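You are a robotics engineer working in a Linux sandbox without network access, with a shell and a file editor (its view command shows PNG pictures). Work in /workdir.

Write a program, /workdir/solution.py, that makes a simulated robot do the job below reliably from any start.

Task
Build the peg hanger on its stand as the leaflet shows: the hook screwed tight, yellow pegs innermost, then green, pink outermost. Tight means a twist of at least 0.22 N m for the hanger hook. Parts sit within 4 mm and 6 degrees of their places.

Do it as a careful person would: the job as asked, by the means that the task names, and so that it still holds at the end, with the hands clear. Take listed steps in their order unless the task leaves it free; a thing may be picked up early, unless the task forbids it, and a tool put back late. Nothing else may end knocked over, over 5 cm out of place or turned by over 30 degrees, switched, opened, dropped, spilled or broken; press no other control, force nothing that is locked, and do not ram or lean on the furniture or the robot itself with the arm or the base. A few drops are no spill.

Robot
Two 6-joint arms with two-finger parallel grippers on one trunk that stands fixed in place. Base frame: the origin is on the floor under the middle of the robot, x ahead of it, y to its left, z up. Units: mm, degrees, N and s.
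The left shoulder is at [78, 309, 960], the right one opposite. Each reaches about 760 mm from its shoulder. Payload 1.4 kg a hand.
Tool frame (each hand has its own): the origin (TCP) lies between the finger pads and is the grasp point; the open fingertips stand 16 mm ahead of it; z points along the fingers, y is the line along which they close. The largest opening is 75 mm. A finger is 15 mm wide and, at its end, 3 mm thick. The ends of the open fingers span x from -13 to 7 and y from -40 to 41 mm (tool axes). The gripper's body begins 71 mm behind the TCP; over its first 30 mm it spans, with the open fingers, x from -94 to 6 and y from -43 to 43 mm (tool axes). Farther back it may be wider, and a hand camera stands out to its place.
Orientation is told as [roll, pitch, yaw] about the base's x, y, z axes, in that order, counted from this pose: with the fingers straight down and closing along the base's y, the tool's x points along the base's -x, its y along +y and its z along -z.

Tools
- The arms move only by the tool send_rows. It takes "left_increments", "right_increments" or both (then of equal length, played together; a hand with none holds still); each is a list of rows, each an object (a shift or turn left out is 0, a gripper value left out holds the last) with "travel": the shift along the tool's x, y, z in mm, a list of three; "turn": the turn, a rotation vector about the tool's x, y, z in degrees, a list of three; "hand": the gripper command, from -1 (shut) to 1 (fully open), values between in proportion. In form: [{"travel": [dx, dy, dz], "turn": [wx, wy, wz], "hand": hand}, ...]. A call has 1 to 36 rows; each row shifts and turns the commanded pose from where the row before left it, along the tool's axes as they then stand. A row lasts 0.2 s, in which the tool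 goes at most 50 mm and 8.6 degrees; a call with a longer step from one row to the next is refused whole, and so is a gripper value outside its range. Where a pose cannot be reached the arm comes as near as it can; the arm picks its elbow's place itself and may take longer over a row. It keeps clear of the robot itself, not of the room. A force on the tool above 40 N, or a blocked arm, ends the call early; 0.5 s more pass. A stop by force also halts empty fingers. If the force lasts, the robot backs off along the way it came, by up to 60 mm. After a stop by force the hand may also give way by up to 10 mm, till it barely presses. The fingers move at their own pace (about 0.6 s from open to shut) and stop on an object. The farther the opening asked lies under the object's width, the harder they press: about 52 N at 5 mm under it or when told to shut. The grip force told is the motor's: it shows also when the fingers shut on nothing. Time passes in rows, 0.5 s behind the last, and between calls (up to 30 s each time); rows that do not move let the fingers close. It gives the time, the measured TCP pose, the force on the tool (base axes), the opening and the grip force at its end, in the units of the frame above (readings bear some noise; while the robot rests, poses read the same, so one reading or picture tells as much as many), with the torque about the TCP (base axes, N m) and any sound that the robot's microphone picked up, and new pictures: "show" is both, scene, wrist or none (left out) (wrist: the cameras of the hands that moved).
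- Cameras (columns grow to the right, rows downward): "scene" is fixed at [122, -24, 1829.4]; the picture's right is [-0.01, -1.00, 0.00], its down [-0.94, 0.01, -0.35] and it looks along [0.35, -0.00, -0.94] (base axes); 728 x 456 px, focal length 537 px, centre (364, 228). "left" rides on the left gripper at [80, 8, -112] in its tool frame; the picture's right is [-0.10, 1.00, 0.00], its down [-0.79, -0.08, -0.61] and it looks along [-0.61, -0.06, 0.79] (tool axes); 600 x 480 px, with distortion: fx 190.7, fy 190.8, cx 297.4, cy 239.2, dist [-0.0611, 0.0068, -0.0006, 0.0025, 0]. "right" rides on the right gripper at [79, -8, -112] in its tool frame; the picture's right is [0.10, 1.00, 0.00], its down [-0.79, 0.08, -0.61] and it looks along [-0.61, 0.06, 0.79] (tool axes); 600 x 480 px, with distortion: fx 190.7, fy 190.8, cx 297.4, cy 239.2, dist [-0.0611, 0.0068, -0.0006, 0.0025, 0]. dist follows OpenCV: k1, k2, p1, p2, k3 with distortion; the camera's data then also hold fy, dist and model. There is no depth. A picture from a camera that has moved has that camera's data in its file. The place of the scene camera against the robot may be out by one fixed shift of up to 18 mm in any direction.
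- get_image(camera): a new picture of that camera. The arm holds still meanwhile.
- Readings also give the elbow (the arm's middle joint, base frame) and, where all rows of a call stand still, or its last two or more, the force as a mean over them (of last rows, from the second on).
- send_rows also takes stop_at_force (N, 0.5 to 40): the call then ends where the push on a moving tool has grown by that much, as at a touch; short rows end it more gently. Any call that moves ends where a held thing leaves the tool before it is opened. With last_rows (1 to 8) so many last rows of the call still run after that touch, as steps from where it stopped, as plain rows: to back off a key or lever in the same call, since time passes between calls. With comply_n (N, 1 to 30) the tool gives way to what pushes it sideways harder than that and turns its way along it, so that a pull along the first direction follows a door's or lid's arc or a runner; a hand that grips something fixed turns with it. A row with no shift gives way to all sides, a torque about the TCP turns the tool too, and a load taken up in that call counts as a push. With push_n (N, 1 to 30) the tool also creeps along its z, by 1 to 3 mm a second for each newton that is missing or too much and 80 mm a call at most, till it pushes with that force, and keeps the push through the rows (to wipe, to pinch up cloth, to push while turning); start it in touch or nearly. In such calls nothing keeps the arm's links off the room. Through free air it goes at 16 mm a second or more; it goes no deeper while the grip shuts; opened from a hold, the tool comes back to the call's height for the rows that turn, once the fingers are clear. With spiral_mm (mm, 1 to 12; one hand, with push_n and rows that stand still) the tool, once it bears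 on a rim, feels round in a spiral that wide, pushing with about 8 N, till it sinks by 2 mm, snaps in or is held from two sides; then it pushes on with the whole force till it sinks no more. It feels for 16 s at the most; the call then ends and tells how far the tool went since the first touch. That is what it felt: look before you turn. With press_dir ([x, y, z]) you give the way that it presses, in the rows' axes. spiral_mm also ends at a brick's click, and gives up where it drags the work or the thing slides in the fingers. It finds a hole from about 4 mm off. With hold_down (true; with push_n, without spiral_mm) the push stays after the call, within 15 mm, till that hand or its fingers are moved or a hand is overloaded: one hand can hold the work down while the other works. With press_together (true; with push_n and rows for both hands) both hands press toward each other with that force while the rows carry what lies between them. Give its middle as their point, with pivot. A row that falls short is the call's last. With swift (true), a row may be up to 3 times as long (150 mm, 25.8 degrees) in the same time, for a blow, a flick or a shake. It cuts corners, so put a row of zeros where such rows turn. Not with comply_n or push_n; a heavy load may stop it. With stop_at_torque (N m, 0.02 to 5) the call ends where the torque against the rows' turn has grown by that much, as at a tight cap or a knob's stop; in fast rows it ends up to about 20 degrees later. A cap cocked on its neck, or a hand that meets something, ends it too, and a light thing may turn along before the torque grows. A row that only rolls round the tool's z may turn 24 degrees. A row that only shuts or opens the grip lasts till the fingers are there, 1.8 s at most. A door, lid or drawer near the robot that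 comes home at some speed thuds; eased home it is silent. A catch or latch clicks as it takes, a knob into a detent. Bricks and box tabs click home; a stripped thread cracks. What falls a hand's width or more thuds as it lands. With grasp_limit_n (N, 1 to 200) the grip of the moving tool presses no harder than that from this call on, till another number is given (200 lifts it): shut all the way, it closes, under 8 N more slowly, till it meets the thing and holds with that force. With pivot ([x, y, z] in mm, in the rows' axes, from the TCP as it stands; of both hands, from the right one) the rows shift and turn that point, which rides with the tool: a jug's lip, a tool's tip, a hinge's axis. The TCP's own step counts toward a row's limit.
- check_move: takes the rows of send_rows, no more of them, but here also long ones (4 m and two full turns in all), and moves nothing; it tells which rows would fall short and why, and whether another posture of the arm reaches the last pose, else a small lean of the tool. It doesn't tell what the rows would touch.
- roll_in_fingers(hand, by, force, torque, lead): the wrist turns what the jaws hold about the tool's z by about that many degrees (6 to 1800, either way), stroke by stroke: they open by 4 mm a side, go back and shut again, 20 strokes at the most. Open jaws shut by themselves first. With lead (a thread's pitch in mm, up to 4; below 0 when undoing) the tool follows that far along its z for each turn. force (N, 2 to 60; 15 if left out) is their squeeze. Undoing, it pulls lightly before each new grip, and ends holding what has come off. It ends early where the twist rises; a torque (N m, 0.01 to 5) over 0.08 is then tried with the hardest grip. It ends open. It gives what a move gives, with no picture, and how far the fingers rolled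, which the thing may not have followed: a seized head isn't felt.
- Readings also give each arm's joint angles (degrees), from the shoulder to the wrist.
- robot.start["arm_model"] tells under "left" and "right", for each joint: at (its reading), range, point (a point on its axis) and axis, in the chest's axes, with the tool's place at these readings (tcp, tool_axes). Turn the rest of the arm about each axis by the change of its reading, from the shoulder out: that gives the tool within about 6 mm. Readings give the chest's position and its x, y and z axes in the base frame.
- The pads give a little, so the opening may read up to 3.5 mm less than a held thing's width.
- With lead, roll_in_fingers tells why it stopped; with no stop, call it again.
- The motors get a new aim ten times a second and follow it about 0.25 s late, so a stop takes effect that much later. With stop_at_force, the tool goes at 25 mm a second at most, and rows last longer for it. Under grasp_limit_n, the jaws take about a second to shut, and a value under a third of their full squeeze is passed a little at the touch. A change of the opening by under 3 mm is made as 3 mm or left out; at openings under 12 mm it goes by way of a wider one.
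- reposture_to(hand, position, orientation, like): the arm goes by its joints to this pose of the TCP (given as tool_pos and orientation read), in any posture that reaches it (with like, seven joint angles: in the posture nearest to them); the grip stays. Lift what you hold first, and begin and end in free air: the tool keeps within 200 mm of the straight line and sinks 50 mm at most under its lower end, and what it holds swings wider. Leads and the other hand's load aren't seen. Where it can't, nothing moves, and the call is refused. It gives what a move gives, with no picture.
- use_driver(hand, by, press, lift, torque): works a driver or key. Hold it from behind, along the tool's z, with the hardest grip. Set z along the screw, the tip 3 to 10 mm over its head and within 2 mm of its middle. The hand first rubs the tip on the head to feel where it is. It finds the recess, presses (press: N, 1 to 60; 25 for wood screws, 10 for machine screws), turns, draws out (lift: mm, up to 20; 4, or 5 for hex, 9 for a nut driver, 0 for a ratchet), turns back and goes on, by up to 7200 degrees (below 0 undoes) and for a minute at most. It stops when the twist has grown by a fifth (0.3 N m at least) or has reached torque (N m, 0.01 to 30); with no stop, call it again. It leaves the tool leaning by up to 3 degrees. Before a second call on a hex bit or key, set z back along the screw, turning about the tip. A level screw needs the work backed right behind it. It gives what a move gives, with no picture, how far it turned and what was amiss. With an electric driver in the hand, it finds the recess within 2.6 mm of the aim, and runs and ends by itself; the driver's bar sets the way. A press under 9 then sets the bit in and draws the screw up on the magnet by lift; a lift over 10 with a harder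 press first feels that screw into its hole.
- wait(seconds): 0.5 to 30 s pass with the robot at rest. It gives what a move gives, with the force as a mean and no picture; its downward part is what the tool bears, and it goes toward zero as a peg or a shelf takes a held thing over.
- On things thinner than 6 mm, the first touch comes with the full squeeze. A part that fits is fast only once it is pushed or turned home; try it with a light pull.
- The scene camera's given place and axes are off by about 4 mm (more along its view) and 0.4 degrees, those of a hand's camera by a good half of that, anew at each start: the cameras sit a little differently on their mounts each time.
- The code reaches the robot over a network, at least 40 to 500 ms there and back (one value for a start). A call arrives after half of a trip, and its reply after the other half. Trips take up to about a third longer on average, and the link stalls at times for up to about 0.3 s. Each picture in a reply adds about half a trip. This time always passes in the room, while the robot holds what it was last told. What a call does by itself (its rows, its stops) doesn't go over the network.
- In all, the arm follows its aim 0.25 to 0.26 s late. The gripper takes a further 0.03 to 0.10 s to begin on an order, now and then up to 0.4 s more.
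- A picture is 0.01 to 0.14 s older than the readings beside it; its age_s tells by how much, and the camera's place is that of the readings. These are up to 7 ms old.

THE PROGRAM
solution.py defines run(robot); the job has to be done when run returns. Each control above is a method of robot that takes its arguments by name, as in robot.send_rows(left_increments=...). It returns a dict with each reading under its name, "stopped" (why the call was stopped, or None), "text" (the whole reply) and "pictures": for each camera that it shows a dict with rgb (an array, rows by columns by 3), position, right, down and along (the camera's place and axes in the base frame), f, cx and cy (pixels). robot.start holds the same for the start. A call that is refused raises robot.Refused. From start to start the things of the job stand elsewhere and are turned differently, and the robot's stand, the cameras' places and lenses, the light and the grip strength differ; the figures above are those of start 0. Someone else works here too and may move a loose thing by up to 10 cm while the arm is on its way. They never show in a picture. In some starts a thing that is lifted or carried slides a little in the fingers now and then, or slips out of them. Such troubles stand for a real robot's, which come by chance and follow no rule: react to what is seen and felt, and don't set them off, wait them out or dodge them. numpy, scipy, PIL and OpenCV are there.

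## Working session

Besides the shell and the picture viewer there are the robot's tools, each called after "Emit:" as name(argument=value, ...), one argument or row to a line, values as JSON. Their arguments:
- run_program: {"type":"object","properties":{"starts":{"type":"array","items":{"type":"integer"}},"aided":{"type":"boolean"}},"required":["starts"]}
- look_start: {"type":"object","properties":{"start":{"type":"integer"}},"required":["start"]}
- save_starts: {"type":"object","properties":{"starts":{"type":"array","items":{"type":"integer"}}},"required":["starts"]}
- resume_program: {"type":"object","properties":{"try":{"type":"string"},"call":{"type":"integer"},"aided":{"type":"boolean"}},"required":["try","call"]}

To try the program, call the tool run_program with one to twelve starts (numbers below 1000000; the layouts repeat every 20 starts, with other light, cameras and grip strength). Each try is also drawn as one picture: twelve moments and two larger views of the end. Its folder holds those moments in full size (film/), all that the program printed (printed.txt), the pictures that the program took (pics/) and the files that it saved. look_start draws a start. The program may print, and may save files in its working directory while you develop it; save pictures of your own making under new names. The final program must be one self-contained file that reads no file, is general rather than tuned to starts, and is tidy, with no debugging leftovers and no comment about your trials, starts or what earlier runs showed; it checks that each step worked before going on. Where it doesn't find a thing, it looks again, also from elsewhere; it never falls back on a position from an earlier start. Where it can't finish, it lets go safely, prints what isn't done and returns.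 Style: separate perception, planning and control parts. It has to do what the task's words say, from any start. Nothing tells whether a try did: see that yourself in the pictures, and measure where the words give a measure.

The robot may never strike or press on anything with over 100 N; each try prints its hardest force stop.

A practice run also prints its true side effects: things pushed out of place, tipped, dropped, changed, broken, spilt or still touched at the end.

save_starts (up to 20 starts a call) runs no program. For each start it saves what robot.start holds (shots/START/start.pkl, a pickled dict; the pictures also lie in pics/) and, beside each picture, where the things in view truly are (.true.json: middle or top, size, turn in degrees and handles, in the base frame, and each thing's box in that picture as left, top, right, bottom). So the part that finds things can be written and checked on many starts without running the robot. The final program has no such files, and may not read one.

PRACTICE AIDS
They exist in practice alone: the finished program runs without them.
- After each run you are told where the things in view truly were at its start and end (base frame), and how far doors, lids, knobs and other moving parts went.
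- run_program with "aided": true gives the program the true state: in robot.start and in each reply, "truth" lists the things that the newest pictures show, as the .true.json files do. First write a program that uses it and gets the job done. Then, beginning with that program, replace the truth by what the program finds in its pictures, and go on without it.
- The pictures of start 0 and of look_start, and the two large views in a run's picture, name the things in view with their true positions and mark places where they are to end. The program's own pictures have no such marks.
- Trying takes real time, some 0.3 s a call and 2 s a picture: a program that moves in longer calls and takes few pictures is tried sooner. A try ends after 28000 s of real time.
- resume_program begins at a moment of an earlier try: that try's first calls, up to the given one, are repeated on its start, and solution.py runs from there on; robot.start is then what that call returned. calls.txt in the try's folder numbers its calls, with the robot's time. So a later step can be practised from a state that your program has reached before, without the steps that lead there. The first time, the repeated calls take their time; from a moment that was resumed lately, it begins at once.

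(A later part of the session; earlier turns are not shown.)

```bash
cd /workdir; cat src/b_parts.py src/c_perception.py
```

```text
# ======================================================================================
# Shapes of the things and of the robot
# ======================================================================================

TABLE = 740.0
TABLE_AREA = np.array([[320.0, -560.0], [900.0, 560.0]])
POST_TOP, TENON_TOP = 85.5, 98.4
HUB_TOP, STUD_TOP = 27.7, 51.5
SOCKET = 17.5
ARM_THICK, TONGUE, TONGUE_END = 9.6, -70.5, -29.2
RINGS = (-20.0, 20.0, 60.0)
RAIL_TOP, RACK_TOP = 26.8, 90.0
PEG_HEAD, PEG_HANDLES, PEG_LENGTH = 13.2, 39.5, 92.0
HOOK_EYE, HOOK_HOME, THREAD_PITCH = 52.5, HUB_TOP + ARM_THICK, 2.5
RACK_HOLES = [(x, y) for x in (-50, 0, 50) for y in (-69, -23, 23, 69)]
PEG_COLOURS = ("yellow", "green", "pink")


@dataclass(eq=False)
class Part:
    """A kind of thing: its shape, over how many degrees its heading may differ when it stands right,
    how it may rest (the right way first), and the other poses in which it looks much the same."""
    name: str
    body: Body
    headings: float
    rests: list = field(default_factory=lambda: [np.eye(4)])
    lookalikes: list = ()

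    def stances(self, rest, step):
        """The ways in which it may be turned while it rests so."""
        span = self.headings if rest[2, :3] @ self.rests[0][2, :3] > 0.95 else 360
        return [at(yaw=yaw) @ rest for yaw in np.arange(-span / 2, span / 2, step)]


def lying(body, *downs):
    """The poses in which a body lies on the table with about these of its directions downward."""
    planes = ConvexHull(body.corners).equations
    centre = body.core.mean(0)
    feet = centre - (planes[:, :3] @ centre + planes[:, 3])[:, None] * planes[:, :3]
    stable = planes[(feet @ planes[:, :3].T + planes[:, 3]).max(1) < 0.3]
    faces = [stable[(stable[:, :3] @ down).argmax()] for down in downs]
    return [pose(Rotation.align_vectors(-Z, face[:3])[0].as_matrix(), -face[3] * Z) for face in faces]


TENON = Part("tenon", Body([box(both(7.85), both(7.85), (POST_TOP - 0.5, TENON_TOP))], 1.5).sample(), 90)


def stand_part():
    return Part("stand", Body([Cylinder(49.6, 0, 11.2), Cylinder(16.2, 11, POST_TOP), *TENON.body.solids]).sample(), 90)


def hub_part():
    sockets = [box((SOCKET - 4.15, SOCKET + 4.15), both(6.25), (4, HUB_TOP + 1), at(yaw=yaw))
               for yaw in range(0, 360, 90)]
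    body = Body([box(both(26), both(26), (0, HUB_TOP), holes=sockets), Cylinder(4.7, HUB_TOP - 1, STUD_TOP)]).sample()
    return Part("hub", body, 90, lying(body, -Z, X, X + 1.2 * Z))


def arm_part():
    flat = (-ARM_THICK, 0)
    rings = [Cylinder(14.9, *flat, at(x), [Cylinder(9.25, -ARM_THICK - 0.1, 0.1, at(x))]) for x in RINGS]
    necks = [box((x + 11, x + 29), both(6.95), flat) for x in RINGS[:2]]
    bar = box((-75, RINGS[0] - 10), both(9.85), flat)
    tongue = box((TONGUE - 3.9, TONGUE + 3.9), both(5.9), (TONGUE_END, -1))
    body = Body(rings + necks + [bar, tongue]).sample()
    return Part("arm", body, 360, lying(body, -Z, Y, -Y, Y - 0.45 * Z, -Y - 0.45 * Z, Z), [at(yaw=180), at(2 * RINGS[1], yaw=180)])


def hook_part():
    upright = pose(rot(90 * X), (0, 0, HOOK_EYE))
    mouth = Solid([(x, y, z + HOOK_EYE) for x, z in ((0, 0), (-40, -8), (-40, -40), (0, -40)) for y in both(3.85)])
    eye = Cylinder(22, *both(3.75), upright, [Cylinder(15, *both(3.85), upright), mouth])
    body = Body([Cylinder(26, 0, 4.8), Cylinder(14.2, 4, 20), Cylinder(4.3, 19, 33), eye]).sample()
    return Part("hook", body, 360, lying(body, -Z, Y + 0.3 * Z, 0.3 * Z - Y, X, -X), [at(yaw=180)])


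def peg_part():
    profile = ((7.3, -PEG_HANDLES), (5.4, -PEG_HANDLES), (2.2, -62), (-0.1, -66), (-0.1, -68), (5.5, -68))
    handles = [Solid([(x, side * y, z) for x in both(4) for y, z in profile]) for side in (-1, 1)]
    jaws = Solid([(x, y, z) for x in both(4) for half, z in ((5.5, -67.9), (5.5, -80), (2.8, -PEG_LENGTH)) for y in both(half)])
    knob = [Cylinder(11.1, -PEG_HEAD, 0), Cylinder(8.9, -21, -PEG_HEAD + 1), cone((8.8, -20.9), (1.9, -28))]
    body = Body([*knob, Cylinder(1.9, -52, -22), *handles, jaws]).sample()
    return Part("peg", body, 360, lying(body, X, X + Y, Y, Y - X))


def rack_part():
    legs = [box(both(75), (95.4, 104.6), (0, RACK_TOP), at(yaw=yaw)) for yaw in (0, 180)]
    return Part("rack", Body([box(both(75), both(104.6), (RACK_TOP - 8, RACK_TOP))] + legs, 4).sample(), 180)


def rails_part():
    rails = [box((x - 4.8, x + 4.8), both(100), (0, RAIL_TOP)) for x in (-46, 40)]
    ties = [box((-46, 40), (y - 4, y + 4), (0, 8)) for y in both(96)]
    return Part("rails", Body(rails + ties).sample(), 360)


def leaflet_part():
    return Part("leaflet", Body([box((0, 298), both(210.5), (-2, 0))], 5).sample(), 100, [pose(rot(-56.5 * Y), (0, 0, 3))])


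STAND, HUB, ARM, HOOK, PEG = stand_part(), hub_part(), arm_part(), hook_part(), peg_part()
RACK, RAILS, LEAFLET = rack_part(), rails_part(), leaflet_part()

FINGER_TIP = ((6, 16, 3), (-7, 16, 3), (-17, 4, 5), (-35, -18, 9), (5.5, -18, 10), (5.5, 0, 7))
FINGER_ROOT = ((-35, -18, 9), (5.5, -18, 10), (5.5, -62, 25), (-55, -33, 10), (-55, -62, 25))
FINGER_HEEL = ((-55, -33, 10), (-95, -47, 6), (-95, -62, 12), (-55, -62, 25))
# The lines that bound a fingertip as its own hand's camera sees it.
FINGER_OUTLINE = np.array([[(-8.4, 0.7, 16), (-18.8, 0.7, 4)], [(-18.8, 0.7, 4), (-32.6, 0.7, -18)], [(6, 2.4, 16), (5.5, 5.8, 0)]])


def finger(side):
    """One finger with its pad in the plane y = 0; each corner is x, z and the thickness there."""
    return Body([Solid([(x, side * y, z) for x, z, thick in piece for y in (0, thick)])
                 for piece in (FINGER_TIP, FINGER_ROOT, FINGER_HEEL)])


FINGERS = {side: finger(side) for side in (-1, 1)}
PALM = Body([box((-94, 6), both(43), (-101, -66)), Cylinder(32, -205, -100, at(-44))])
CAMERA_POD = Body([box((74, 102), both(21), (-136, -106)), box((-20, 80), both(12), (-130, -112))])
UPPER_ARM = Body([Cylinder(48, -30, 300)])
WRIST = Body([Cylinder(48, -45, 85)])


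def gripper(opening):
    """The bodies of a gripper, each with its pose in the tool frame."""
    return [(body, at(y=side * opening / 2)) for side, body in FINGERS.items()] + [(PALM, at()), (CAMERA_POD, at())]


def links(points):
    """The bodies of an arm's links, given the points on its joints' axes."""
    return [(body, facing(points[i + 1] - points[i], points[i])) for i, body in ((1, UPPER_ARM), (2, UPPER_ARM), (3, WRIST))]


# ======================================================================================
# Perception
# ======================================================================================

RANDOM = np.random.default_rng(0)
GOOD_FIT = 0.55
# A picture in which the table is darker than this is brightened.
LIT_TABLE = 150.0
# By how many pixels a whole outline may seem too wide or too narrow; it makes the distance of a thin part doubtful.
OUTLINE_DOUBT = 0.25
RESTING = np.array([1, 1, 0, 0, 0, 1.0])
MOUNT_DOUBT = np.array([2.2, 1.4, 2.2, 0.3, 0.3, 0.3])


def spread(shift, turn):
    return np.array([shift] * 3 + [turn] * 3, float)


class Edges:
    """The edges in an image and, for eight directions, how far each pixel is from one that faces that way."""

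    def __init__(self, image):
        self.image, smooth = image, cv2.GaussianBlur(image, (0, 0), 0.9)
        gx, gy = cv2.Sobel(smooth, cv2.CV_32F, 1, 0), cv2.Sobel(smooth, cv2.CV_32F, 0, 1)
        channel = (gx * gx + gy * gy).argmax(2)[..., None]
        gx, gy = (np.take_along_axis(g, channel, 2)[..., 0] for g in (gx, gy))
        edges, angle = cv2.Canny(gx.astype(np.int16), gy.astype(np.int16), 22, 40, L2gradient=True) > 0, np.arctan2(gy, gx)
        others = [~edges | (np.abs(np.sin(angle - k * np.pi / 8)) > 0.36) for k in range(8)]
        self.distance = np.stack([cv2.distanceTransform(other.astype(np.uint8), cv2.DIST_L2, 3) for other in others])

    def seek(self, pixels, normals, reach):
        """For each pixel, how far along its normal the likeliest edge lies, and whether there is one."""
        steps = np.arange(-reach - 1, reach + 1.01, 0.5)
        line = pixels[:, None] + steps[None, :, None] * normals[:, None]
        along = (normals[:, ::-1] * (1, -1))[:, None]
        profile = sum(cv2.remap(self.image, (line + side * along).astype(np.float32), None, cv2.INTER_CUBIC,
                                borderMode=cv2.BORDER_REPLICATE) for side in (-0.7, 0, 0.7)) / 3
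        slope = norm(profile[:, 2:] - profile[:, :-2]) / np.sqrt(3)
        before, here, after, steps = slope[:, :-2], slope[:, 1:-1], slope[:, 2:], steps[2:-2]
        score = ((here >= before) & (here > after) & (here > 3)) * np.sqrt(here) * np.exp(-0.5 * (steps / (0.6 * reach)) ** 2)
        best = np.arange(len(pixels)), score.argmax(1)
        fine = 0.25 * (before - after)[best] / np.minimum((before - 2 * here + after)[best], -1e-6)
        return steps[best[1]] + fine, score[best] > 0


class View:
    """One picture with its lens, its edges and its colours; it is placed once a thing on the table was measured in it."""

    def __init__(self, camera, picture):
        self.camera, self.placed = camera, False
        self.image = picture["rgb"].astype(np.float32)
        self.size = np.array(self.image.shape[1::-1])
        self.focal = np.array([picture["f"], picture.get("fy", picture["f"])])
        self.middle = np.array([picture["cx"], picture["cy"]]) - 0.5
        self.distortion = np.array(picture.get("dist", np.zeros(5)), float)
        axes = np.array([picture["right"], picture["down"], picture["along"]]).T
        self.told = self.pose = pose(nearest_rotation(axes), picture["position"])
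        self.smooth = cv2.GaussianBlur(self.image, (0, 0), 0.9)
        table = self.table_colours()
        gain = max(1.0, float(LIT_TABLE / np.percentile(table[:, 1], 90)))
        self.image, self.smooth = gain * self.image, gain * self.smooth
        self.colours = self.classify(gain * np.median(table, axis=0))

    def project(self, points):
        local = apply(inverse(self.pose), points)
        flat = np.clip(local[..., :2] / np.maximum(local[..., 2:], 1), -2.2, 2.2)
        x, y = flat[..., 0], flat[..., 1]
        r = x * x + y * y
        k1, k2, p1, p2, k3 = self.distortion
        gain = 1 + r * (k1 + r * (k2 + r * k3))
        bent = [x * gain + 2 * p1 * x * y + p2 * (r + 2 * x * x), y * gain + p1 * (r + 2 * y * y) + 2 * p2 * x * y]
        return np.stack(bent, -1) * self.focal + self.middle

    def shows(self, points):
        local, pixels = apply(inverse(self.pose), points), self.project(points)
        return ((local[..., 2] > 20) & (norm(local[..., :2]) < 2.1 * local[..., 2])
                & (pixels > 5).all(-1) & (pixels < self.size - 6).all(-1))

    def on_level(self, pixels, height):
        """Where the rays through these pixels meet a level plane; those that miss it go far off."""
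        lens = np.array([[self.focal[0], 0, self.middle[0]], [0, self.focal[1], self.middle[1]], [0, 0, 1]])
        flat = cv2.undistortPointsIter(pixels.reshape(-1, 1, 2).astype(float), lens, self.distortion, None, None,
                                       (3, 30, 1e-8)).reshape(-1, 2)
        rays = np.c_[flat, np.ones(len(flat))] @ self.pose[:3, :3].T
        return self.pose[:3, 3] + rays * ((height - self.pose[2, 3]) / np.minimum(rays[:, 2], -1e-3))[:, None]

    def cells(self, points):
        """Row and column of each point."""
        pixels = np.clip(self.project(points) + 0.5, 0, self.size - 1).astype(int)
        return pixels[..., 1], pixels[..., 0]

    def edges(self):
        return Edges(self.image)

    def hue_edges(self):
        """The edges with differences of hue made stronger: a white part may be just as bright as the table."""
        return Edges(self.image + 1.7 * cv2.GaussianBlur(self.image - self.image.mean(2, keepdims=True), (0, 0), 0.75))

    def table_colours(self):
        """Samples of the bare table's colour, without its deepest shadows."""
        grid = np.stack(np.meshgrid(*np.linspace(*TABLE_AREA, 70).T, [TABLE]), -1).reshape(-1, 3)
        colours = self.smooth[self.cells(grid[self.shows(grid)])]
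        red, green, blue = np.log(colours + 4).T
        beige = (np.abs(red - green - 0.12) < 0.14) & (np.abs(blue - green + 0.3) < 0.17) & (green > 3)
        if beige.sum() < 20:
            return np.array([[170.0, 150, 117]])
        return colours[beige & (green > np.percentile(green[beige], 90) - 1.1)]

    def classify(self, table):
        """Masks of the parts' colours, judged against the table's so that the light drops out."""
        red, green, blue = np.moveaxis(np.log((self.smooth + 4) / (table + 4)), 2, 0)
        reddish, bluish = red - green, blue - green
        return {"blue": (reddish < -0.11) & (bluish > 0.34),
                "pink": (reddish > 0.28) & (bluish > 0.12),
                "green": (reddish < -0.3) & (bluish < 0.05),
                "yellow": (np.abs(reddish - 0.05) < 0.2) & (bluish < -0.45 - np.maximum(reddish - 0.12, 0) * 4),
                "wood": (reddish > 0.15) & (bluish < 0.05) & (bluish > -0.65),
                "white": (np.abs(reddish + 0.03) < 0.11) & (np.abs(bluish - 0.17) < 0.115) & (green > -0.55)}


def sight_fingers(view, mount, opening):
    """By what twist a hand's camera is off its mount, judged by the open fingertips; None if they do not show well."""
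    lines = [dashes(*(ends + opening / 2 * Y) * (1, side, 1), 1.8) for ends in FINGER_OUTLINE for side in (-1, 1)]
    points, tangents = map(np.vstack, zip(*lines))

    def projected(twist, along=0):
        view.pose = nudge(mount, twist)
        return view.project(points + along * tangents)

    twist, stiffness = np.zeros(6), np.diag(MOUNT_DOUBT ** -2)
    for reach in (7, 6, 4, 3, 2, 1.5, 1.5):
        pixels = projected(twist)
        normals = unit(projected(twist, 1) - pixels)[:, ::-1] * (-1, 1)
        slopes = np.stack([((projected(twist + 0.01 * axis) - pixels) * normals).sum(1) / 0.01 for axis in np.eye(6)], 1)
        offsets, found = view.edges.seek(pixels, normals, reach)
        trusted = slopes.T * found / (1 + (offsets / (0.35 * reach)) ** 2) / 0.5 ** 2
        twist = twist + np.linalg.solve(trusted @ slopes + stiffness, trusted @ offsets - stiffness @ twist)
    LOG("fingers", view.camera, twist, np.mean(found & (np.abs(offsets) < 0.5)))
    return twist if np.mean(found & (np.abs(offsets) < 0.5)) > 0.92 else None


@dataclass
class Fit:
    """A part's pose in a picture; pull is the twist by which the guess held it back.

    Quality is the share of its edges that agree, seen the share that is in sight, and evidence their length.
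    """
    pose: np.ndarray
    pull: np.ndarray
    covariance: np.ndarray
    quality: float
    seen: float
    evidence: float

    def beats(self, other, margin):
        return self.quality > other.quality + margin + 5 / self.evidence


@dataclass
class Features:
    """What a picture should show of a part, in the part's frame: edges, points within, and points just outside.

    For each edge point, open_sides tells whether the part ends there along the normal, and against it.
    """
    points: np.ndarray
    normals: np.ndarray
    weights: np.ndarray
    open_sides: np.ndarray
    core: np.ndarray
    halo: np.ndarray
    seen: float


def octant(normals):
    return np.round(np.arctan2(normals[..., 1], normals[..., 0]) * 8 / np.pi).astype(int) % 8


def uncrowded(pixels, weights):
    """Less weight for edges that fall on the same spot of the picture, as those of a flat part seen from the side do."""
    cells = np.unique(pixels // 3 @ (1, 1000), return_inverse=True)[1]
    return weights / np.maximum(1, np.bincount(cells, weights)[cells] / 2.5)


class Matcher:
    """Fits one part's shape to one picture, among bodies that may hide it."""

    def __init__(self, view, part, colour, screens, alike=()):
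        self.view, self.part, self.body, self.mask = view, part, part.body, view.colours[colour]
        self.eye, self.screens, self.alike = view.pose[:3, 3], screens, alike
        self.pale = colour == "white" and view.camera != "scene"
        self.edges = view.hue_edges if self.pale else view.edges

    def unhidden(self, points, screens=None):
        """Which of these points are in the picture and behind no other body."""
        clear = self.view.shows(points)
        rays = points - self.eye
        for body, place, grow in self.screens if screens is None else screens:
            centre = apply(place, body.centre) - self.eye
            nearest = np.clip(rays @ centre / (rays ** 2).sum(1), 0, 1)[:, None] * rays
            near = np.flatnonzero(clear & (norm(nearest - centre) < body.radius + grow))
            if len(near):
                back = inverse(place)
                clear[near] = ~body.hides(apply(back, self.eye), apply(back, points[near]), grow)
        return clear

    def features(self, place):
        eye = apply(inverse(place), self.eye)
        points, tangents = self.body.outline(eye)
        front = ~self.body.hides(eye, points, -0.15)
        points, tangents = points[front], tangents[front]
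        clear = self.unhidden(apply(place, points))
        points, tangents = points[clear], tangents[clear]
        pixels = self.view.project(apply(place, points))
        run = self.view.project(apply(place, points + 0.1 * tangents)) - pixels
        weights = uncrowded(pixels, np.minimum(2, norm(run) * 10 * self.body.step / 3))
        core = self.body.core[self.unhidden(apply(place, self.body.core))]
        aside = unit(np.cross(points - eye, tangents)) * (norm(points - eye) * 3.5 / self.view.focal[0])[:, None]
        beyond = eye + 8 * (np.vstack([points + aside, points - aside]) - eye)
        outside = ~self.body.hides(eye, beyond, 0.7)
        beyond = RANDOM.permutation(beyond[outside])[:100]
        halo = eye + (beyond[self.unhidden(apply(place, beyond), self.alike)] - eye) / 8
        return Features(points, unit(run)[:, ::-1] * (-1, 1), weights, outside.reshape(2, -1), core, halo, clear.mean())

    def coloured(self, points):
        """The share of these points that show the part's colour."""
        return self.mask[self.view.cells(points)].sum(-1) / max(1, points.shape[-2])

    def search(self, place, covariance, features):
        """The best-looking pose within the given uncertainty, by repeated sampling."""
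        weights = features.weights
        some = RANDOM.choice(len(weights), min(len(weights), 90), replace=False, p=weights / weights.sum())
        direction = octant(features.normals[some])
        root = np.linalg.cholesky(covariance)
        blur = self.blur(place, covariance)
        draws = np.vstack([np.zeros(6), RANDOM.normal(size=(int(np.clip(150 * blur, 200, 2500)), 6))])
        for shrink in (0.4, 0.25, 0.15, 0.1, 0.06, 0.03):
            cap = np.clip(1.5 * blur * shrink, 2.5, 8)
            twists = draws @ root.T
            turns, origins = (rot(twists[:, 3:]) @ place[:3, :3]).transpose(0, 2, 1), place[:3, 3] + twists[:, None, :3]
            gaps = self.edges.distance[(direction, *self.view.cells(features.points[some] @ turns + origins))]
            cost = (np.minimum(gaps, cap).mean(1) / cap + 0.004 * (draws ** 2).sum(1)
                    + 0.5 * self.coloured(features.halo[:30] @ turns + origins)
                    - 0.5 * self.coloured(features.core[:24] @ turns + origins))
            best = draws[np.argsort(cost)[:15]]
            draws = np.vstack([best, np.repeat(best, 20, 0) + 1.3 * shrink * RANDOM.normal(size=(300, 6))])
        return nudge(place, root @ best[0])

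    def slopes(self, place, points):
        """Pixels of these points, and how they move with a twist of the part."""
        pixels = self.view.project(apply(place, points))
        moved = [self.view.project(apply(nudge(place, 0.01 * axis), points)) for axis in np.eye(6)]
        return pixels, np.stack([(other - pixels) / 0.01 for other in moved], -1)

    def blur(self, place, covariance):
        """The uncertainty in pixels."""
        slopes = self.slopes(place, self.body.core[:12])[1]
        return np.sqrt(np.einsum("nij,jk,nik->n", slopes, covariance, slopes).mean())

    def fit(self, guess, covariance):
        """The pose near a guess at which the edges agree best; None if too little is in sight."""
        place, features = guess, self.features(guess)
        covariance = covariance + 1e-4 * np.eye(6)
        if features.weights.sum() > 8 and self.blur(guess, covariance) > 1:
            place = self.search(guess, covariance, features)
            features = self.features(place)
        points, normals, weights = features.points, features.normals, features.weights
        if weights.sum() <= (8 if features.seen > 0.2 else 25):
            return None
        stiffness = np.linalg.inv(covariance)
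        for reach in (2.5, 2, 1.5, 1.5):
            pixels, slopes = self.slopes(place, points)
            offsets, found = self.edges.seek(pixels, normals, reach)
            slopes = np.einsum("ni,nij->nj", normals, slopes)
            step, drift = np.zeros(6), between(guess, place)
            for _ in range(4):
                trust = weights * found / (1 + ((offsets - slopes @ step) / (0.35 * reach)) ** 2) / 0.5 ** 2
                information = slopes.T @ (slopes * trust[:, None])
                step = np.linalg.solve(information + stiffness, slopes.T @ (trust * offsets) - stiffness @ drift)
            place = nudge(place, step)
        on_edge = self.edges.distance[(octant(normals), *self.view.cells(apply(place, points)))] < 1.5
        quality = np.average(on_edge & found & (np.abs(offsets - slopes @ step) < 0.9),
                             weights=weights * np.where(features.open_sides.any(0), 1, 0.35))
        if len(features.core) > 3:
            quality *= min(1, self.shade(place) + self.coloured(apply(place, features.core)))
        if len(features.halo) > 8:
            quality *= min(1, 1.2 - self.coloured(apply(place, features.halo)))
        scatter = np.linalg.inv(information + 1e-3 * np.eye(6))
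        swelling = scatter @ slopes.T @ (trust * (np.array([OUTLINE_DOUBT, -OUTLINE_DOUBT]) @ features.open_sides))
        doubt = scatter + np.outer(swelling, swelling) + self.shape_doubt(place)
        return Fit(place, scatter @ stiffness @ between(guess, place), doubt, quality, features.seen, weights.sum())

    def shade(self, place):
        """How much a lack of the part's colour is forgiven: white turns grey in the shadow of a hand."""
        return np.interp(norm(place[:3, 3] - self.eye), (250, 350), (0.92, 0.75)) if self.pale else 0.5

    def unexplained(self, place, other):
        """The share of the part's points that, in the other pose, show its colour where this pose leaves the picture bare."""
        core = apply(other, self.body.core)
        core = core[self.unhidden(core)]
        bare = self.unhidden(self.eye + 8 * (core - self.eye), [(self.body, place, 1), *self.alike])
        return self.coloured(core[bare]) * bare.sum() / max(1, len(core))

    def better(self, fit, rival, margin):
        """The fit, unless a rival clearly agrees better with the edges and the colour."""
        if rival is None or not rival.beats(fit, margin):
            return fit
        lost = self.unexplained(rival.pose, fit.pose) - self.unexplained(fit.pose, rival.pose)
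        return rival if rival.beats(fit, margin + lost) else fit

    def unmistaken(self, fit):
        """The fit, or a clearly better one in a pose that looks much like it."""
        for place in [fit.pose @ other for other in self.part.lookalikes] if fit.quality < 0.8 else ():
            other = self.fit(place, self.leeway(place))
            if other and other.seen > 0.5 and other.evidence > 0.7 * fit.evidence and other.beats(fit, 0.04):
                fit = other
        return fit

    def contrast(self, place):
        """How sharply the picture changes across the part's edges if it has this pose."""
        features = self.features(place)
        pixels, aside = self.view.project(apply(place, features.points)), 0.7 * features.normals
        sides = cv2.remap(self.view.smooth, np.float32([pixels + aside, pixels - aside]), None, cv2.INTER_LINEAR)
        return np.average(np.sqrt(norm(sides[0] - sides[1])), weights=features.weights)

    def shape_doubt(self, place):
        """Covariance that stays however many edges agree, as shading and shape shift them all alike."""
        ray = apply(place, self.body.centre) - self.eye
        pixel = norm(ray) / self.view.focal[0]
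        sideways, turn = 0.12 + 0.2 * pixel, 0.002 + 0.3 * pixel / self.body.radius
        sigma = np.array([sideways, sideways, sideways + 0.7 * turn * norm(ray)] + [turn / RAD] * 3)
        root = carried(-place[:3, :3] @ self.body.centre) @ turned(facing(ray)) * sigma
        return root @ root.T

    def hunt(self, rests, slack, claimed, area, tries):
        """Fits of the part, about as it may rest, wherever its colour shows outside the claimed bodies; best first."""
        mask = cv2.morphologyEx(self.mask.astype(np.uint8), cv2.MORPH_OPEN, np.ones((2, 2)))
        pixels = np.argwhere(mask)[:, ::-1]
        guesses, scores = [], []
        for rest in rests if len(pixels) else ():
            middle = apply(rest, self.body.core).mean(0)
            spots = self.view.on_level(RANDOM.permutation(pixels)[:20000], TABLE + middle[2])
            spots = spots[((spots[:, :2] > area[0]) & (spots[:, :2] < area[1])).all(1)]
            spots = spots[np.unique((spots[:, :2] // (self.body.radius / 9)), axis=0, return_index=True)[1]]
            spots = spots[self.unhidden(spots) & self.unhidden(2 * spots - self.eye, claimed)]
            spots = RANDOM.permutation(spots)[:500]
            for base in self.part.stances(shifted(rest, -middle), np.clip(800 / self.body.radius, 8, 20)) if len(spots) else ():
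                scores.append(self.rough_scores(base, spots))
                guesses += [(base, spot) for spot in spots]
        fits, tried = [], []
        for index in np.argsort(-np.concatenate(scores))[:3000] if scores else ():
            guess = shifted(*guesses[index])
            marks = apply(guess, self.body.core[:8])
            if all(norm(marks - other).mean() > 0.35 * self.body.radius for other in tried):
                tried.append(marks)
                fits.append(self.fit(guess, self.leeway(guess) + np.diag(slack ** 2)))
                if len(tried) == tries:
                    break
        return sorted(map(self.unmistaken, filter(None, fits)), key=lambda fit: -fit.quality * min(1, 0.5 + fit.seen))

    def leeway(self, guess):
        """Covariance of a guess that comes from a hunt."""
        scatter = RESTING * spread(self.body.radius / 9 + 2, 7) + spread(0.012 * norm(guess[:3, 3] - self.eye), 1)
        return np.diag(scatter ** 2)

    def rough_scores(self, base, spots):
        """How well colour and edges agree if the part, turned as base, lay at each of these spots."""
        eye = apply(inverse(shifted(base, np.median(spots, axis=0))), self.eye)
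        points, tangents = self.body.outline(eye)
        some = RANDOM.permutation(len(points))[:140]
        some = some[~self.body.hides(eye, points[some], -0.15)]
        points = apply(base, points[some]) + spots[:, None]
        run = self.view.project(points + tangents[some] @ base[:3, :3].T) - self.view.project(points)
        direction = octant(run[..., ::-1] * (-1, 1))
        cap = np.maximum(3, self.view.focal[0] * self.body.radius / 6 / norm(spots - self.eye))[:, None]
        gaps = np.minimum(self.edges.distance[(direction, *self.view.cells(points))] / cap, 1).mean(1)
        return self.coloured(apply(base, self.body.core) + spots[:, None]) - gaps
```

```bash
cd /workdir; grep -nE "SETBACK|FIND|FOUND|JUDGE|PLAN|thud|blocked|DUMP" runs/041_start2038/log.txt | cut -c1-170 | head -70
```

```text
1:[0] DUMP d0000_find_the_parts_1 call 0 real 0 cpu 1
10:[29] JUDGE yellow peg [-0.24  0.05 -0.06] 0.41 True
12:[29] JUDGE green peg [-0.09  0.01 -0.07] 0.69 True
14:[29] JUDGE pink peg [-0.34  0.17 -0.04] 0.61 True
16:[29] JUDGE yellow peg [-0.04  0.14 -0.01] 0.54 True
18:[29] JUDGE yellow peg [ 0.21 -0.01 -0.03] 0.94 True
20:[29] JUDGE pink peg [-0.19 -0.04 -0.06] 0.54 True
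22:[29] JUDGE green peg [ 0.12 -0.38  0.  ] 0.69 True
24:[29] JUDGE green peg [ 0.2  -0.2   0.03] 0.72 True
26:[29] JUDGE pink peg [-0.44 -0.03 -0.19] 0.34 True
28:[29] JUDGE pink peg [-0.33 -0.08 -0.15] 0.56 True
34:[39] JUDGE yellow peg [-1.06  0.02 -0.11] 2.06 True
36:[39] JUDGE green peg [0.34 0.17 0.07] 0.74 True
56:[82] DUMP d0023_put_the_hub_on_the_stand_1 call 23 real 97 cpu 24
57:[82] PLAN white hub left -1.65 52 [618.58 254.77 739.84] [531.61   1.33 825.51] True [ 0.4  -0.41 -0.82]
85:[132] JUDGE white hub [-0.   -0.32 -0.29] 1.05 True
86:[132] DUMP d0047_put_the_arms_into_the_hub_1 call 47 real 134 cpu 27
87:[132] PLAN blue arm left -5.13 29.80 [385.85 285.7  776.65] [400.    80.   759.77] False [ 0.15  0.15 -0.98]
107:[181] DUMP d0066_put_the_arms_into_the_hub_2 call 66 real 164 cpu 30
108:[181] PLAN blue arm left -1.64 19.70 [399.09  80.71 760.82] [595.36 -58.97 864.18] True [ 0.47 -0.46 -0.76]
132:[232] JUDGE blue arm [-0.71  1.42  2.13] 1.78 True
133:[232] DUMP d0089_put_the_arms_into_the_hub_3 call 89 real 197 cpu 33
134:[232] PLAN blue arm left -2.16 29.80 [481.72 255.09 776.17] [472.93  60.03 869.44] True [ 0.31 -0.3  -0.9 ]
160:[281] JUDGE blue arm [-0.82  0.42  2.07] 2.61 True
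161:[281] DUMP d0112_put_the_arms_into_the_hub_4 call 112 real 229 cpu 36
162:[281] PLAN blue arm left -5.11 29.80 [433.69 270.14 776.58] [400.     0.   759.77] False [ 0.03  0.03 -1.  ]
179:[329] DUMP d0129_put_the_arms_into_the_hub_5 call 129 real 255 cpu 39
180:[329] PLAN blue arm right -1.38 19.70 [399.86   0.54 760.95] [595.28  63.12 862.18] True [ 0.45  0.46 -0.77]
206:[394] JUDGE blue arm [-0.27  0.13  1.82] 1.67 True
207:[394] DUMP d0154_put_the_arms_into_the_hub_6 call 154 real 294 cpu 44
208:[394] PLAN blue arm left -4.64 29.80 [528.63 239.52 776.08] [400.   -40.   759.77] False [ 0.43 -0.43 -0.79]
226:[449] DUMP d0173_put_the_arms_into_the_hub_7 call 173 real 324 cpu 47
227:[449] PLAN blue arm right -1.24 19.70 [400.28 -40.55 761.06] [471.   -61.81 863.48] True [ 0.29  0.29 -0.91]
252:[509] JUDGE blue arm [-1.23 -0.62  2.11] 2.14 True
253:[509] DUMP d0197_check_the_arms_1 call 197 real 358 cpu 51
265:[541] JUDGE blue arm [-0.71  0.3   1.24] 2.24 True
267:[541] JUDGE blue arm [-0.58 -0.05  1.24] 2.56 True
269:[541] JUDGE blue arm [ 0.57 -0.08  0.88] 2.39 True
271:[541] JUDGE blue arm [0.23 0.3  1.09] 2.06 True
272:[541] DUMP d0207_put_the_hook_on_the_hub_1 call 207 real 372 cpu 53
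273:[541] PLAN white hook left -4.09 44 [747.07 327.47 740.03] [532.2    0.47 875.14] True [ 0.83  0.22 -0.51]
286:[562] PLAN white hook left -2.82 43.40 [721.24 329.22 776.78] [532.94   0.64 875.2 ] True [ 0.8   0.31 -0.51]
287:[569] TEXT left ['heard: thud', 'stopped in row 23 (left hand): the held thing left the tool; the commanded pose is now the measured one'] [1.7, -3.1, -0.1] [0.03, 0.
288:[569] SETBACK stopped in row 23 (left hand): the held thing left the tool; the commanded pose is now the measured one
289:[569] DUMP d0217_put_the_hook_on_the_hub_2 call 217 real 392 cpu 57
290:[569] FIND ['white hook']
291:[570] TEXT left ['heard: thud']
325:[717] SETBACK the white hook is nowhere to be seen
326:[717] DUMP d0252_put_the_hook_on_the_hub_3 call 252 real 498 cpu 107
327:[717] FIND ['white hook']
352:[825] FOUND white hook [866.84 482.   763.45] [-0.07  0.86 -0.5 ] -148.42 
368:[894] SETBACK no way to bring the white hook to its place
369:[894] DUMP d0291_put_the_hook_on_the_hub_4 call 291 real 649 cpu 169
370:[894] FIND ['white hook']
404:[1046] SETBACK the white hook is nowhere to be seen
405:[1046] DUMP d0324_put_the_hook_on_the_hub_5 call 324 real 777 cpu 224
406:[1046] FIND ['white hook']
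440:[1196] SETBACK the white hook is nowhere to be seen
441:[1196] DUMP d0357_put_the_hook_on_the_hub_6 call 357 real 893 cpu 276
442:[1196] FIND ['white hook']
445:[1207] FOUND white hook [652.97 101.71 767.04] [-1.    0.   -0.07] 120.43 
460:[1268] SETBACK no way to bring the white hook to its place
461:[1268] DUMP d0373_put_the_hook_on_the_hub_7 call 373 real 953 cpu 303
462:[1268] FIND ['white hook']
496:[1420] SETBACK the white hook is nowhere to be seen
497:[1420] DUMP d0406_put_the_hook_on_the_hub_8 call 406 real 1092 cpu 358
498:[1420] FIND ['white hook']
532:[1571] SETBACK the white hook is nowhere to be seen
533:[1571] DUMP d0439_put_the_hook_on_the_hub_9 call 439 real 1226 cpu 411
534:[1571] FIND ['white hook']
```

```bash
cd /workdir; sed -n 272,292p runs/041_start2038/log.txt | cut -c1-260; sed -n 1,330p src/g_job.py
```

```text
[541] DUMP d0207_put_the_hook_on_the_hub_1 call 207 real 372 cpu 53
[541] PLAN white hook left -4.09 44 [747.07 327.47 740.03] [532.2    0.47 875.14] True [ 0.83  0.22 -0.51]
[548]   miss left [ 1.22  0.33 -0.46 -0.44 -0.24  0.05] [ 0.01 -0.01 -0.  ] [-3.06 62.92 59.92  0.31 84.62 -4.9 ]
   see #81 | hook 0.68/1.0/229 1.4 X1
[548] pick [ 29.6   -2.64 -49.83  -0.42  -0.21  -0.67] [ 0.18 -0.05 -0.1  -0.   -0.08 -0.57]
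[553]   miss left [ 0.86 -0.45  2.58 -0.25 -0.63  0.  ] [ 0.55  0.14 -0.2 ] [-2.79 79.51 36.73  6.87 84.35 -5.03]
   see #82 | hook 0.65/1.0/249 2.4 X3
[553] pick [ 1.97 -0.26 -2.97 -0.41 -0.57  0.46] [ 1.03 -0.04 -0.09 -0.12 -0.16 -0.13]
[556]   miss left [-0.71 -1.03 -1.12 -0.22  0.09  0.02] [ 0.85 -0.06  0.88] [-2.73 79.17 38.74  5.09 84.78 -4.59]
   see #83 | hook 0.61/1.0/247 1.4 X3
[556] pick [ 0.82 -0.41 -1.47 -0.22  0.15  0.56] [ 1.2  -0.21 -0.12 -0.12 -0.17  0.44]
[559] shut 42.90 44
   see #84 | hook 0.61/0.9/228 1.5 X19
[562] grip [ 0.56 -0.96  1.1  -0.02 -1.23  6.85]
[562] PLAN white hook left -2.82 43.40 [721.24 329.22 776.78] [532.94   0.64 875.2 ] True [ 0.8   0.31 -0.51]
[569] TEXT left ['heard: thud', 'stopped in row 23 (left hand): the held thing left the tool; the commanded pose is now the measured one'] [1.7, -3.1, -0.1] [0.03, 0.02, 0.03] [525.6, 9.1, 945.9] [716.26 328.36 830.53]
[569] SETBACK stopped in row 23 (left hand): the held thing left the tool; the commanded pose is now the measured one
[569] DUMP d0217_put_the_hook_on_the_hub_2 call 217 real 392 cpu 57
[569] FIND ['white hook']
[570] TEXT left ['heard: thud']
[579]   miss left [-0.19  0.05  1.62  0.08 -0.06  0.1 ] [ 0.13  0.17 -0.81] [-55.   5.  95.  80.  90.   0.]


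# ======================================================================================
# The job
# ======================================================================================

PARKED = np.array([-55.0, 5, 95, 80, 90, 0])
QUARTERS, ALL_ROUND = range(0, 360, 90), range(0, 360, 15)
# Where a hand goes to look, told for the left one: x, y, z, heading and tilt.
FIRST_LOOKOUTS = ((370, 250, 960, 0, 35), (450, 330, 930, -50, 30), (400, 110, 910, -15, 40))
MORE_LOOKOUTS = ((560, 300, 930, -10, 40), (520, 170, 1000, -20, 15), (430, 30, 1000, -45, 10), (430, 420, 930, 25, 30))
# The same, from the foot of the stand.
HANGER_LOOKOUTS = ((-110, 40, 200, -10, 35), (-10, 130, 200, -65, 35))
# The torque read includes the joints' friction, so the hook is pulled well past the 0.22 N m that make it tight.
SNUG, TIGHT, AMPLY_TIGHT = 0.2, 0.35, 0.48
# How far the hub can turn either way on its tenon.
HUB_PLAY = 2.25
# A peg so far from the middle of a ring cannot be in it.
BESIDE_RING = 13.0


def peg_seat(base, x, y, z):
    return Seat(base, [at(x, y, z + PEG_HEAD, yaw) for yaw in ALL_ROUND], PEG_LENGTH - PEG_HEAD, -PEG_LENGTH * Z, doubt=8)


@contextlib.contextmanager
def noting_snags(carry, place):
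    """Notes the arm's posture with the thing at this place, and drops the note if the work there goes well."""
    carry.limb.snags.append(carry.limb.rough_joints(place @ carry.grasp.tool))
    yield
    carry.limb.snags.pop()


@dataclass
class Step:
    """One step of the job: how to tell that it is done, how to work on it, and how many goes it may take."""
    name: str
    done: callable
    work: callable
    goes: int


class Job:
    def __init__(self, robot):
        self.robot, self.world = robot, World(robot.start)
        self.planner = Planner(self.world)
        self.hands = {side: Hand(robot, self.world, side) for side in self.world.limbs}
        new = self.world.new
        self.leaflet, self.rack, self.stand = new(LEAFLET, "white"), new(RACK, "wood"), new(STAND, "wood", loose=False)
        self.hub, self.hook, self.rails = new(HUB, "white"), new(HOOK, "white"), new(RAILS, "wood")
        self.arms = [new(ARM, "blue") for _ in range(4)]
        self.pegs = {colour: [new(PEG, colour) for _ in range(4)] for colour in PEG_COLOURS}
        self.holes = [peg_seat(self.rack, x, y, RACK_TOP) for x, y in RACK_HOLES]
        self.tenon = Seat(self.stand, [at(z=POST_TOP, yaw=yaw) for yaw in QUARTERS], TENON_TOP - POST_TOP, np.zeros(3))
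        self.sockets = [Seat(self.hub, [at(yaw=yaw) @ at(SOCKET - TONGUE, 0, HUB_TOP + ARM_THICK)],
                             -TONGUE_END - ARM_THICK, np.array([TONGUE, 0, TONGUE_END])) for yaw in QUARTERS]
        self.stud = Seat(self.hub, [at(z=STUD_TOP - 1.5, yaw=yaw) for yaw in ALL_ROUND], 1.5, np.zeros(3), screw=70)
        self.rings = {colour: [peg_seat(arm, x, 0, 0) for arm in self.arms] for colour, x in zip(PEG_COLOURS, RINGS)}
        self.surveyed = self.inspected = self.tight = False
        self.screwed, self.dragged, self.square = 0.0, [], None
        self.latest, self.fumbles, self.absences = None, 0, 0

    # ---- The leaflet's steps

    def steps(self):
        def mounting(name, things, seats, spare=()):
            locked = not spare and self.screwed > 150
            return Step(name, lambda: locked or all(map(self.world.filled, seats)), lambda: self.mount(things, seats, spare),
                        10 + 5 * len(seats))

        yield Step("find the parts", lambda: self.surveyed, self.survey, 4)
        yield mounting("put the hub on the stand", [self.hub], [self.tenon])
        yield mounting("put the arms into the hub", self.arms, self.sockets)
        yield Step("check the arms", lambda: self.inspected or self.hook.holder or self.screwed, self.inspect, 8)
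        yield mounting("put the hook on the hub", [self.hook], [self.stud])
        yield Step("screw the hook tight", lambda: self.tight, self.tighten, 10)
        for colour, pegs in self.pegs.items():
            yield mounting(f"hang the {colour} pegs", pegs, self.rings[colour], self.holes)
        yield Step("check the hanger", lambda: self.inspected, self.inspect, 8)

    def open_steps(self):
        return [step for step in self.steps() if not step.done()]

    def build(self):
        """Works on the first open step, and after a setback gets clear and goes on, until all is done or one will not go."""
        goes, trouble = collections.Counter(), None
        for step in iter(lambda: next(iter(self.open_steps()), None), None):
            goes[step.name] += 1
            if goes[step.name] > step.goes or isinstance(trouble, Ruin):
                print(f"Cannot {step.name}: {trouble or 'it does not come right'}.")
                break
            DUMP(f"{step.name.replace(' ', '_')}_{goes[step.name]}")
            trouble = self.attempt(step.work)
        for _ in range(4):
            if not self.attempt(self.finish):
                break
        for step in self.open_steps():
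            print("Not done:", step.name)

    def attempt(self, work):
        """Does some work and gives the setback that it met, if any; a refused call or a failed sum counts as one."""
        try:
            self.recover()
            work()
        except Exception as setback:
            LOG("SETBACK", setback)
            return setback

    def finish(self):
        for thing in self.things_held():
            self.lay_aside(self.hands[thing.holder.side], thing)
        for hand in self.hands.values():
            self.park(hand)

    def next_seat(self, seats, things):
        """The seat to fill next: opposite a filled one, to keep the hanger level, or else the farthest."""
        world = self.world
        supply = np.mean([world.pose(thing)[:3, 3] for thing in things if thing.place is not None], axis=0)

        def urgency(seat):
            spot = apply(world.pose(seat.base), seat.poses[0][:3, 3])
            opposite = seats[(seats.index(seat) + 2) % len(seats)]
            return world.occupant(seat) is not None, world.filled(opposite), spot[0] + 0.3 * norm(spot - supply)

        return max((seat for seat in seats if not world.filled(seat)), key=urgency)

    def mount(self, things, seats, spare):
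        """Carries one of the things to the next seat or, where no single grasp will do, a stage nearer to it."""
        world = self.world
        carry, held = None, next((thing for thing in self.things_held()), None)
        if not held:
            self.find(things)
            if all(map(world.filled, seats)):
                return
        seat = self.next_seat(seats, things)
        if not held and world.occupant(seat) and not self.inspected:
            return self.inspect()
        if not held:
            free = [world.occupant(seat)] if world.occupant(seat) else [thing for thing in things if thing.seat not in seats]
            carry = self.plan(free, seat, spare)
            with noting_snags(carry, world.pose(carry.thing)):
                self.pick(carry)
            held = carry.thing
        if not carry or not self.still_possible(carry):
            carry = self.plan([held], seat, spare, Grasp(inverse(world.grip(held)), held.holder.opening + 1, 1.3))
        with noting_snags(carry, carry.goal.pose):
            self.place(carry)

    def things_held(self):
        return [thing for thing in self.world.things if thing.holder]

    def plan(self, things, seat, stopovers, grip=None):
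        carry = self.planner.plan(things, seat, [other for other in stopovers if not self.world.occupant(other)], grip)
        if carry is None:
            if not grip:
                self.seek_anew(things)
            raise Setback(f"no way to bring the {things[0]} to its place")
        LOG("PLAN", carry.thing, carry.limb.side, carry.score, carry.grasp.width, self.world.pose(carry.thing)[:3, 3], carry.goal.pose[:3, 3], carry.goal.seat is seat, (carry.goal.pose @ carry.grasp.tool)[:3, 2])
        return carry

    def still_possible(self, carry):
        """Whether the thing sits in the fingers about as planned."""
        grip = self.world.grip(carry.thing)
        slip = between(carry.grasp.tool, inverse(grip))
        LOG("grip", slip)
        return norm(slip[:3]) < 4 and norm(slip[3:]) < 5 and np.isfinite(
            ease(carry.limb, (carry.goal.pose @ inverse(grip))[None], carry.goal.depth)[0])

    def recover(self):
        """Gets both hands into free air; a thing that has given trouble time and again is laid aside."""
        for hand in self.hands.values():
            held = self.world.held_by(hand.limb)
            if held and hand.limb.opening < 3:
                self.world.forget(held)
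            elif held and held.part is PEG and hand.refuge is not None:
                self.leave_threaded(held)
            held = self.world.held_by(hand.limb)
            if hand.refuge is not None:
                if not held:
                    hand.fingers(min(FULL_OPENING, max(hand.limb.opening + 10, 30)))
                hand.withdraw()
            self.fumbles += bool(held)
            if held and self.fumbles > 2:
                self.lay_aside(hand, held)

    def leave_threaded(self, peg):
        """Gives a held peg up to a ring or hole that it is deep in: drawn back, its handles would catch under the rim."""
        world = self.world
        for seat in self.holes + sum(self.rings.values(), []):
            if seat.base.place is not None and not world.occupant(seat):
                miss, place = world.misfit(peg, seat)[0], world.pose(peg)
                if norm(miss[:2]) < BESIDE_RING and -10 < miss[2] < 22:
                    world.put(peg, at(*place[:3, 3] - miss, yaw_of(place)), spread(1.5, 3), world.locate(seat.base))
                    peg.seat, self.inspected = seat, False
                    return

    # ---- The hook

    def tighten(self):
        """Screws the hook down by quarter turns, with a new grip for each."""
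        world, hand = self.world, self.hands["left"]
        for stroke in range(32):
            hook = world.pose(self.hook)
            upright = at(*hook[:3, 3], yaw_of(hook))
            grasp = max(TURNING_GRASPS, key=lambda grasp: free_turn(hand.limb, upright @ grasp.tool, hook[:3, 3]))
            tool = upright @ grasp.tool
            refuge = shifted(tool, 1.4 * way_in(tool))
            if not stroke:
                self.go(hand, refuge, FULL_OPENING)
                self.look_at_hanger(hand, self.hook)
            hand.refuge = hand.limb.joints_for(refuge)
            hand.glide(tool, 12 if stroke else 8, calming=7)
            hand.correct()
            for attempt in range(3):
                seen = self.look_at_hanger(hand, self.hook)[self.hook]
                tool = pose(upright[:3, :3], world.pose(self.hook)[:3, 3]) @ grasp.tool
                LOG("hook", self.screwed, (inverse(world.pose(self.hub)) @ world.pose(self.hook))[:3, 3], between(hand.tool(), tool), yaw_of(world.pose(self.hub)))
                if norm(between(hand.tool(), tool)[:3]) < 2.2 + 0.5 * attempt:
                    break
                hand.settle(tool, 1.5, 2, tries=2)
            if not hand.grasp(grasp.width):
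                if seen is False and self.screwed < 360:
                    self.screwed = 0.0
                    self.lose(self.hook, "has come off the hub")
                raise Setback("the hook was missed by the fingers")
            self.stroke(hand, grasp)
            hand.relax()
            hand.fingers(FULL_OPENING)
            if self.tight:
                return self.retire(hand, self.hook)
        raise Setback("the hook does not come tight")

    def stroke(self, hand, grasp):
        """Turns the hook as far as the arm can swing, or until it is tight; it drags the hub to the end of its play."""
        world, before = self.world, hand.tool()
        self.dragged.append(world.pose(self.hub))
        centre = world.pose(self.hook)[:3, 3]
        height = apply(inverse(world.pose(self.hub)), centre)[2]
        try:
            hand.turn(centre, -np.clip(free_turn(hand.limb, before, centre) - 12, 2, 95), 2.5, SNUG)
        except Resistance:
            hub = world.pose(self.hub)
            self.square = hub @ at(yaw=HUB_PLAY + np.median([yaw_of(inverse(hub) @ other) for other in self.dragged]))
            self.tight = self.pull_tight(hand, centre)
        finally:
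            angle = -between(before, hand.tool())[5]
            self.screwed += angle
            hub = world.locate(self.hub)
            local = at(z=max(HOOK_HOME, height - THREAD_PITCH * angle / 360),
                       yaw=yaw_of(inverse(hub[0]) @ hand.tool() @ inverse(grasp.tool)))
            world.put(self.hook, hub[0] @ local, (0.5, 0.5, 0.7, 0.7, 0.7, 3), hub)
            self.hook.seat = self.stud
            LOG("stroke", angle, hand.reply[hand.side + "_torque"], hand.reply[hand.side + "_ft_force"])

    def pull_tight(self, hand, centre):
        """Turns on by small steps while the torque rises; False if it does not, or the arm can go no farther."""
        torques = []
        while len(torques) < 14 and free_turn(hand.limb, hand.tool(), centre) > 3:
            hand.turn(centre, -2, 0)
            torques.append(hand.reply[hand.side + "_torque"][2])
            LOG("pull", torques[-1], hand.limb.opening)
            if min(torques[-2:]) > TIGHT and (torques[-1] > AMPLY_TIGHT or sum(np.greater(torques, TIGHT)) > 4):
                return True
        return False

    # ---- Looking

    def search(self, view, fallen=False):
        """Hunts a picture for all things whose place is unknown: where they belong or, if asked, lying anyhow."""
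        world = self.world
        for thing in (self.leaflet, self.rack, self.stand):
            world.discover(view, [thing], thing.part.rests)
        for thing in (self.hub, self.hook):
            world.discover(view, [thing], [at()])
        if self.surveyed:
            world.discover(view, self.arms, [at(z=ARM_THICK)], support=self.rails)
            for things, seat in [([self.hub], self.tenon), *((self.arms, socket) for socket in self.sockets), ([self.hook], self.stud)]:
                world.expect(view, things, seat)
        else:
            world.discover(view, self.arms, [at(z=RAIL_TOP + ARM_THICK)])
        world.read_holes(view, self.holes + (sum(self.rings.values(), []) if self.tight else []), self.pegs)
        for things in ([self.hub], self.arms, [self.hook], *self.pegs.values()) if fallen else ():
            for support in [None] + [self.rack] * (self.rack.place is not None):
                world.discover(view, things, things[0].part.rests, PROPPED, support)

    def scene(self):
        return self.world.view("scene", self.robot.get_image(camera="scene")["pictures"]["scene"])

    def overview(self):
        for hand in self.hands.values():
            self.park(hand)
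        return self.scene()

    def visits(self, lookouts, origin=(0, 0, 0)):
        """Brings each hand in turn to each of these places."""
        for side, sign in (("right", -1), ("left", 1)):
            hand = self.hands[side]
            for x, y, z, heading, tilt in lookouts:
                self.go(hand, lookout(hand.limb, np.add(origin, (x, sign * y, z)), sign * heading, tilt), FULL_OPENING)
                yield hand

    def tour(self, lookouts):
        """Hand pictures from these places; known things are measured in them, or forgotten if they are not there."""
        world = self.world
        for hand in self.visits(lookouts):
            view = hand.view()
            for thing in sorted(world.known(self.rails), key=lambda thing: (thing is not self.stand, thing.part is PEG)):
                if thing.place is not None and norm(world.pose(thing)[:3, 3] - view.told[:3, 3]) < 480 + thing.part.body.radius:
                    if world.measure(view, thing, None if thing.seat in self.holes else KNOCK) is False:
                        if thing.loose and not thing.seat:
                            world.forget(thing)
            yield view

    def survey(self):
        world = self.world
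        self.search(self.scene())
        for hand in self.hands.values():
            hand.sweep([PARKED])
        self.search(self.scene())
        for view in self.tour(FIRST_LOOKOUTS):
            world.calibrate(view)
            self.search(view)
        self.find([self.stand, self.rack, self.hub, self.hook, *self.arms, *itertools.chain(*self.pegs.values())])
        self.study_stand(self.hands["left"])
        middle = np.mean([world.pose(arm)[:3, 3] for arm in self.arms], axis=0)
        world.put(self.rails, at(*middle[:2], TABLE, yaw_of(world.pose(self.arms[0]))), RESTING, world.locate(self.arms[0]))
        self.surveyed = True

    def study_stand(self, hand):
        for index, heading in enumerate((-20, -55)):
```

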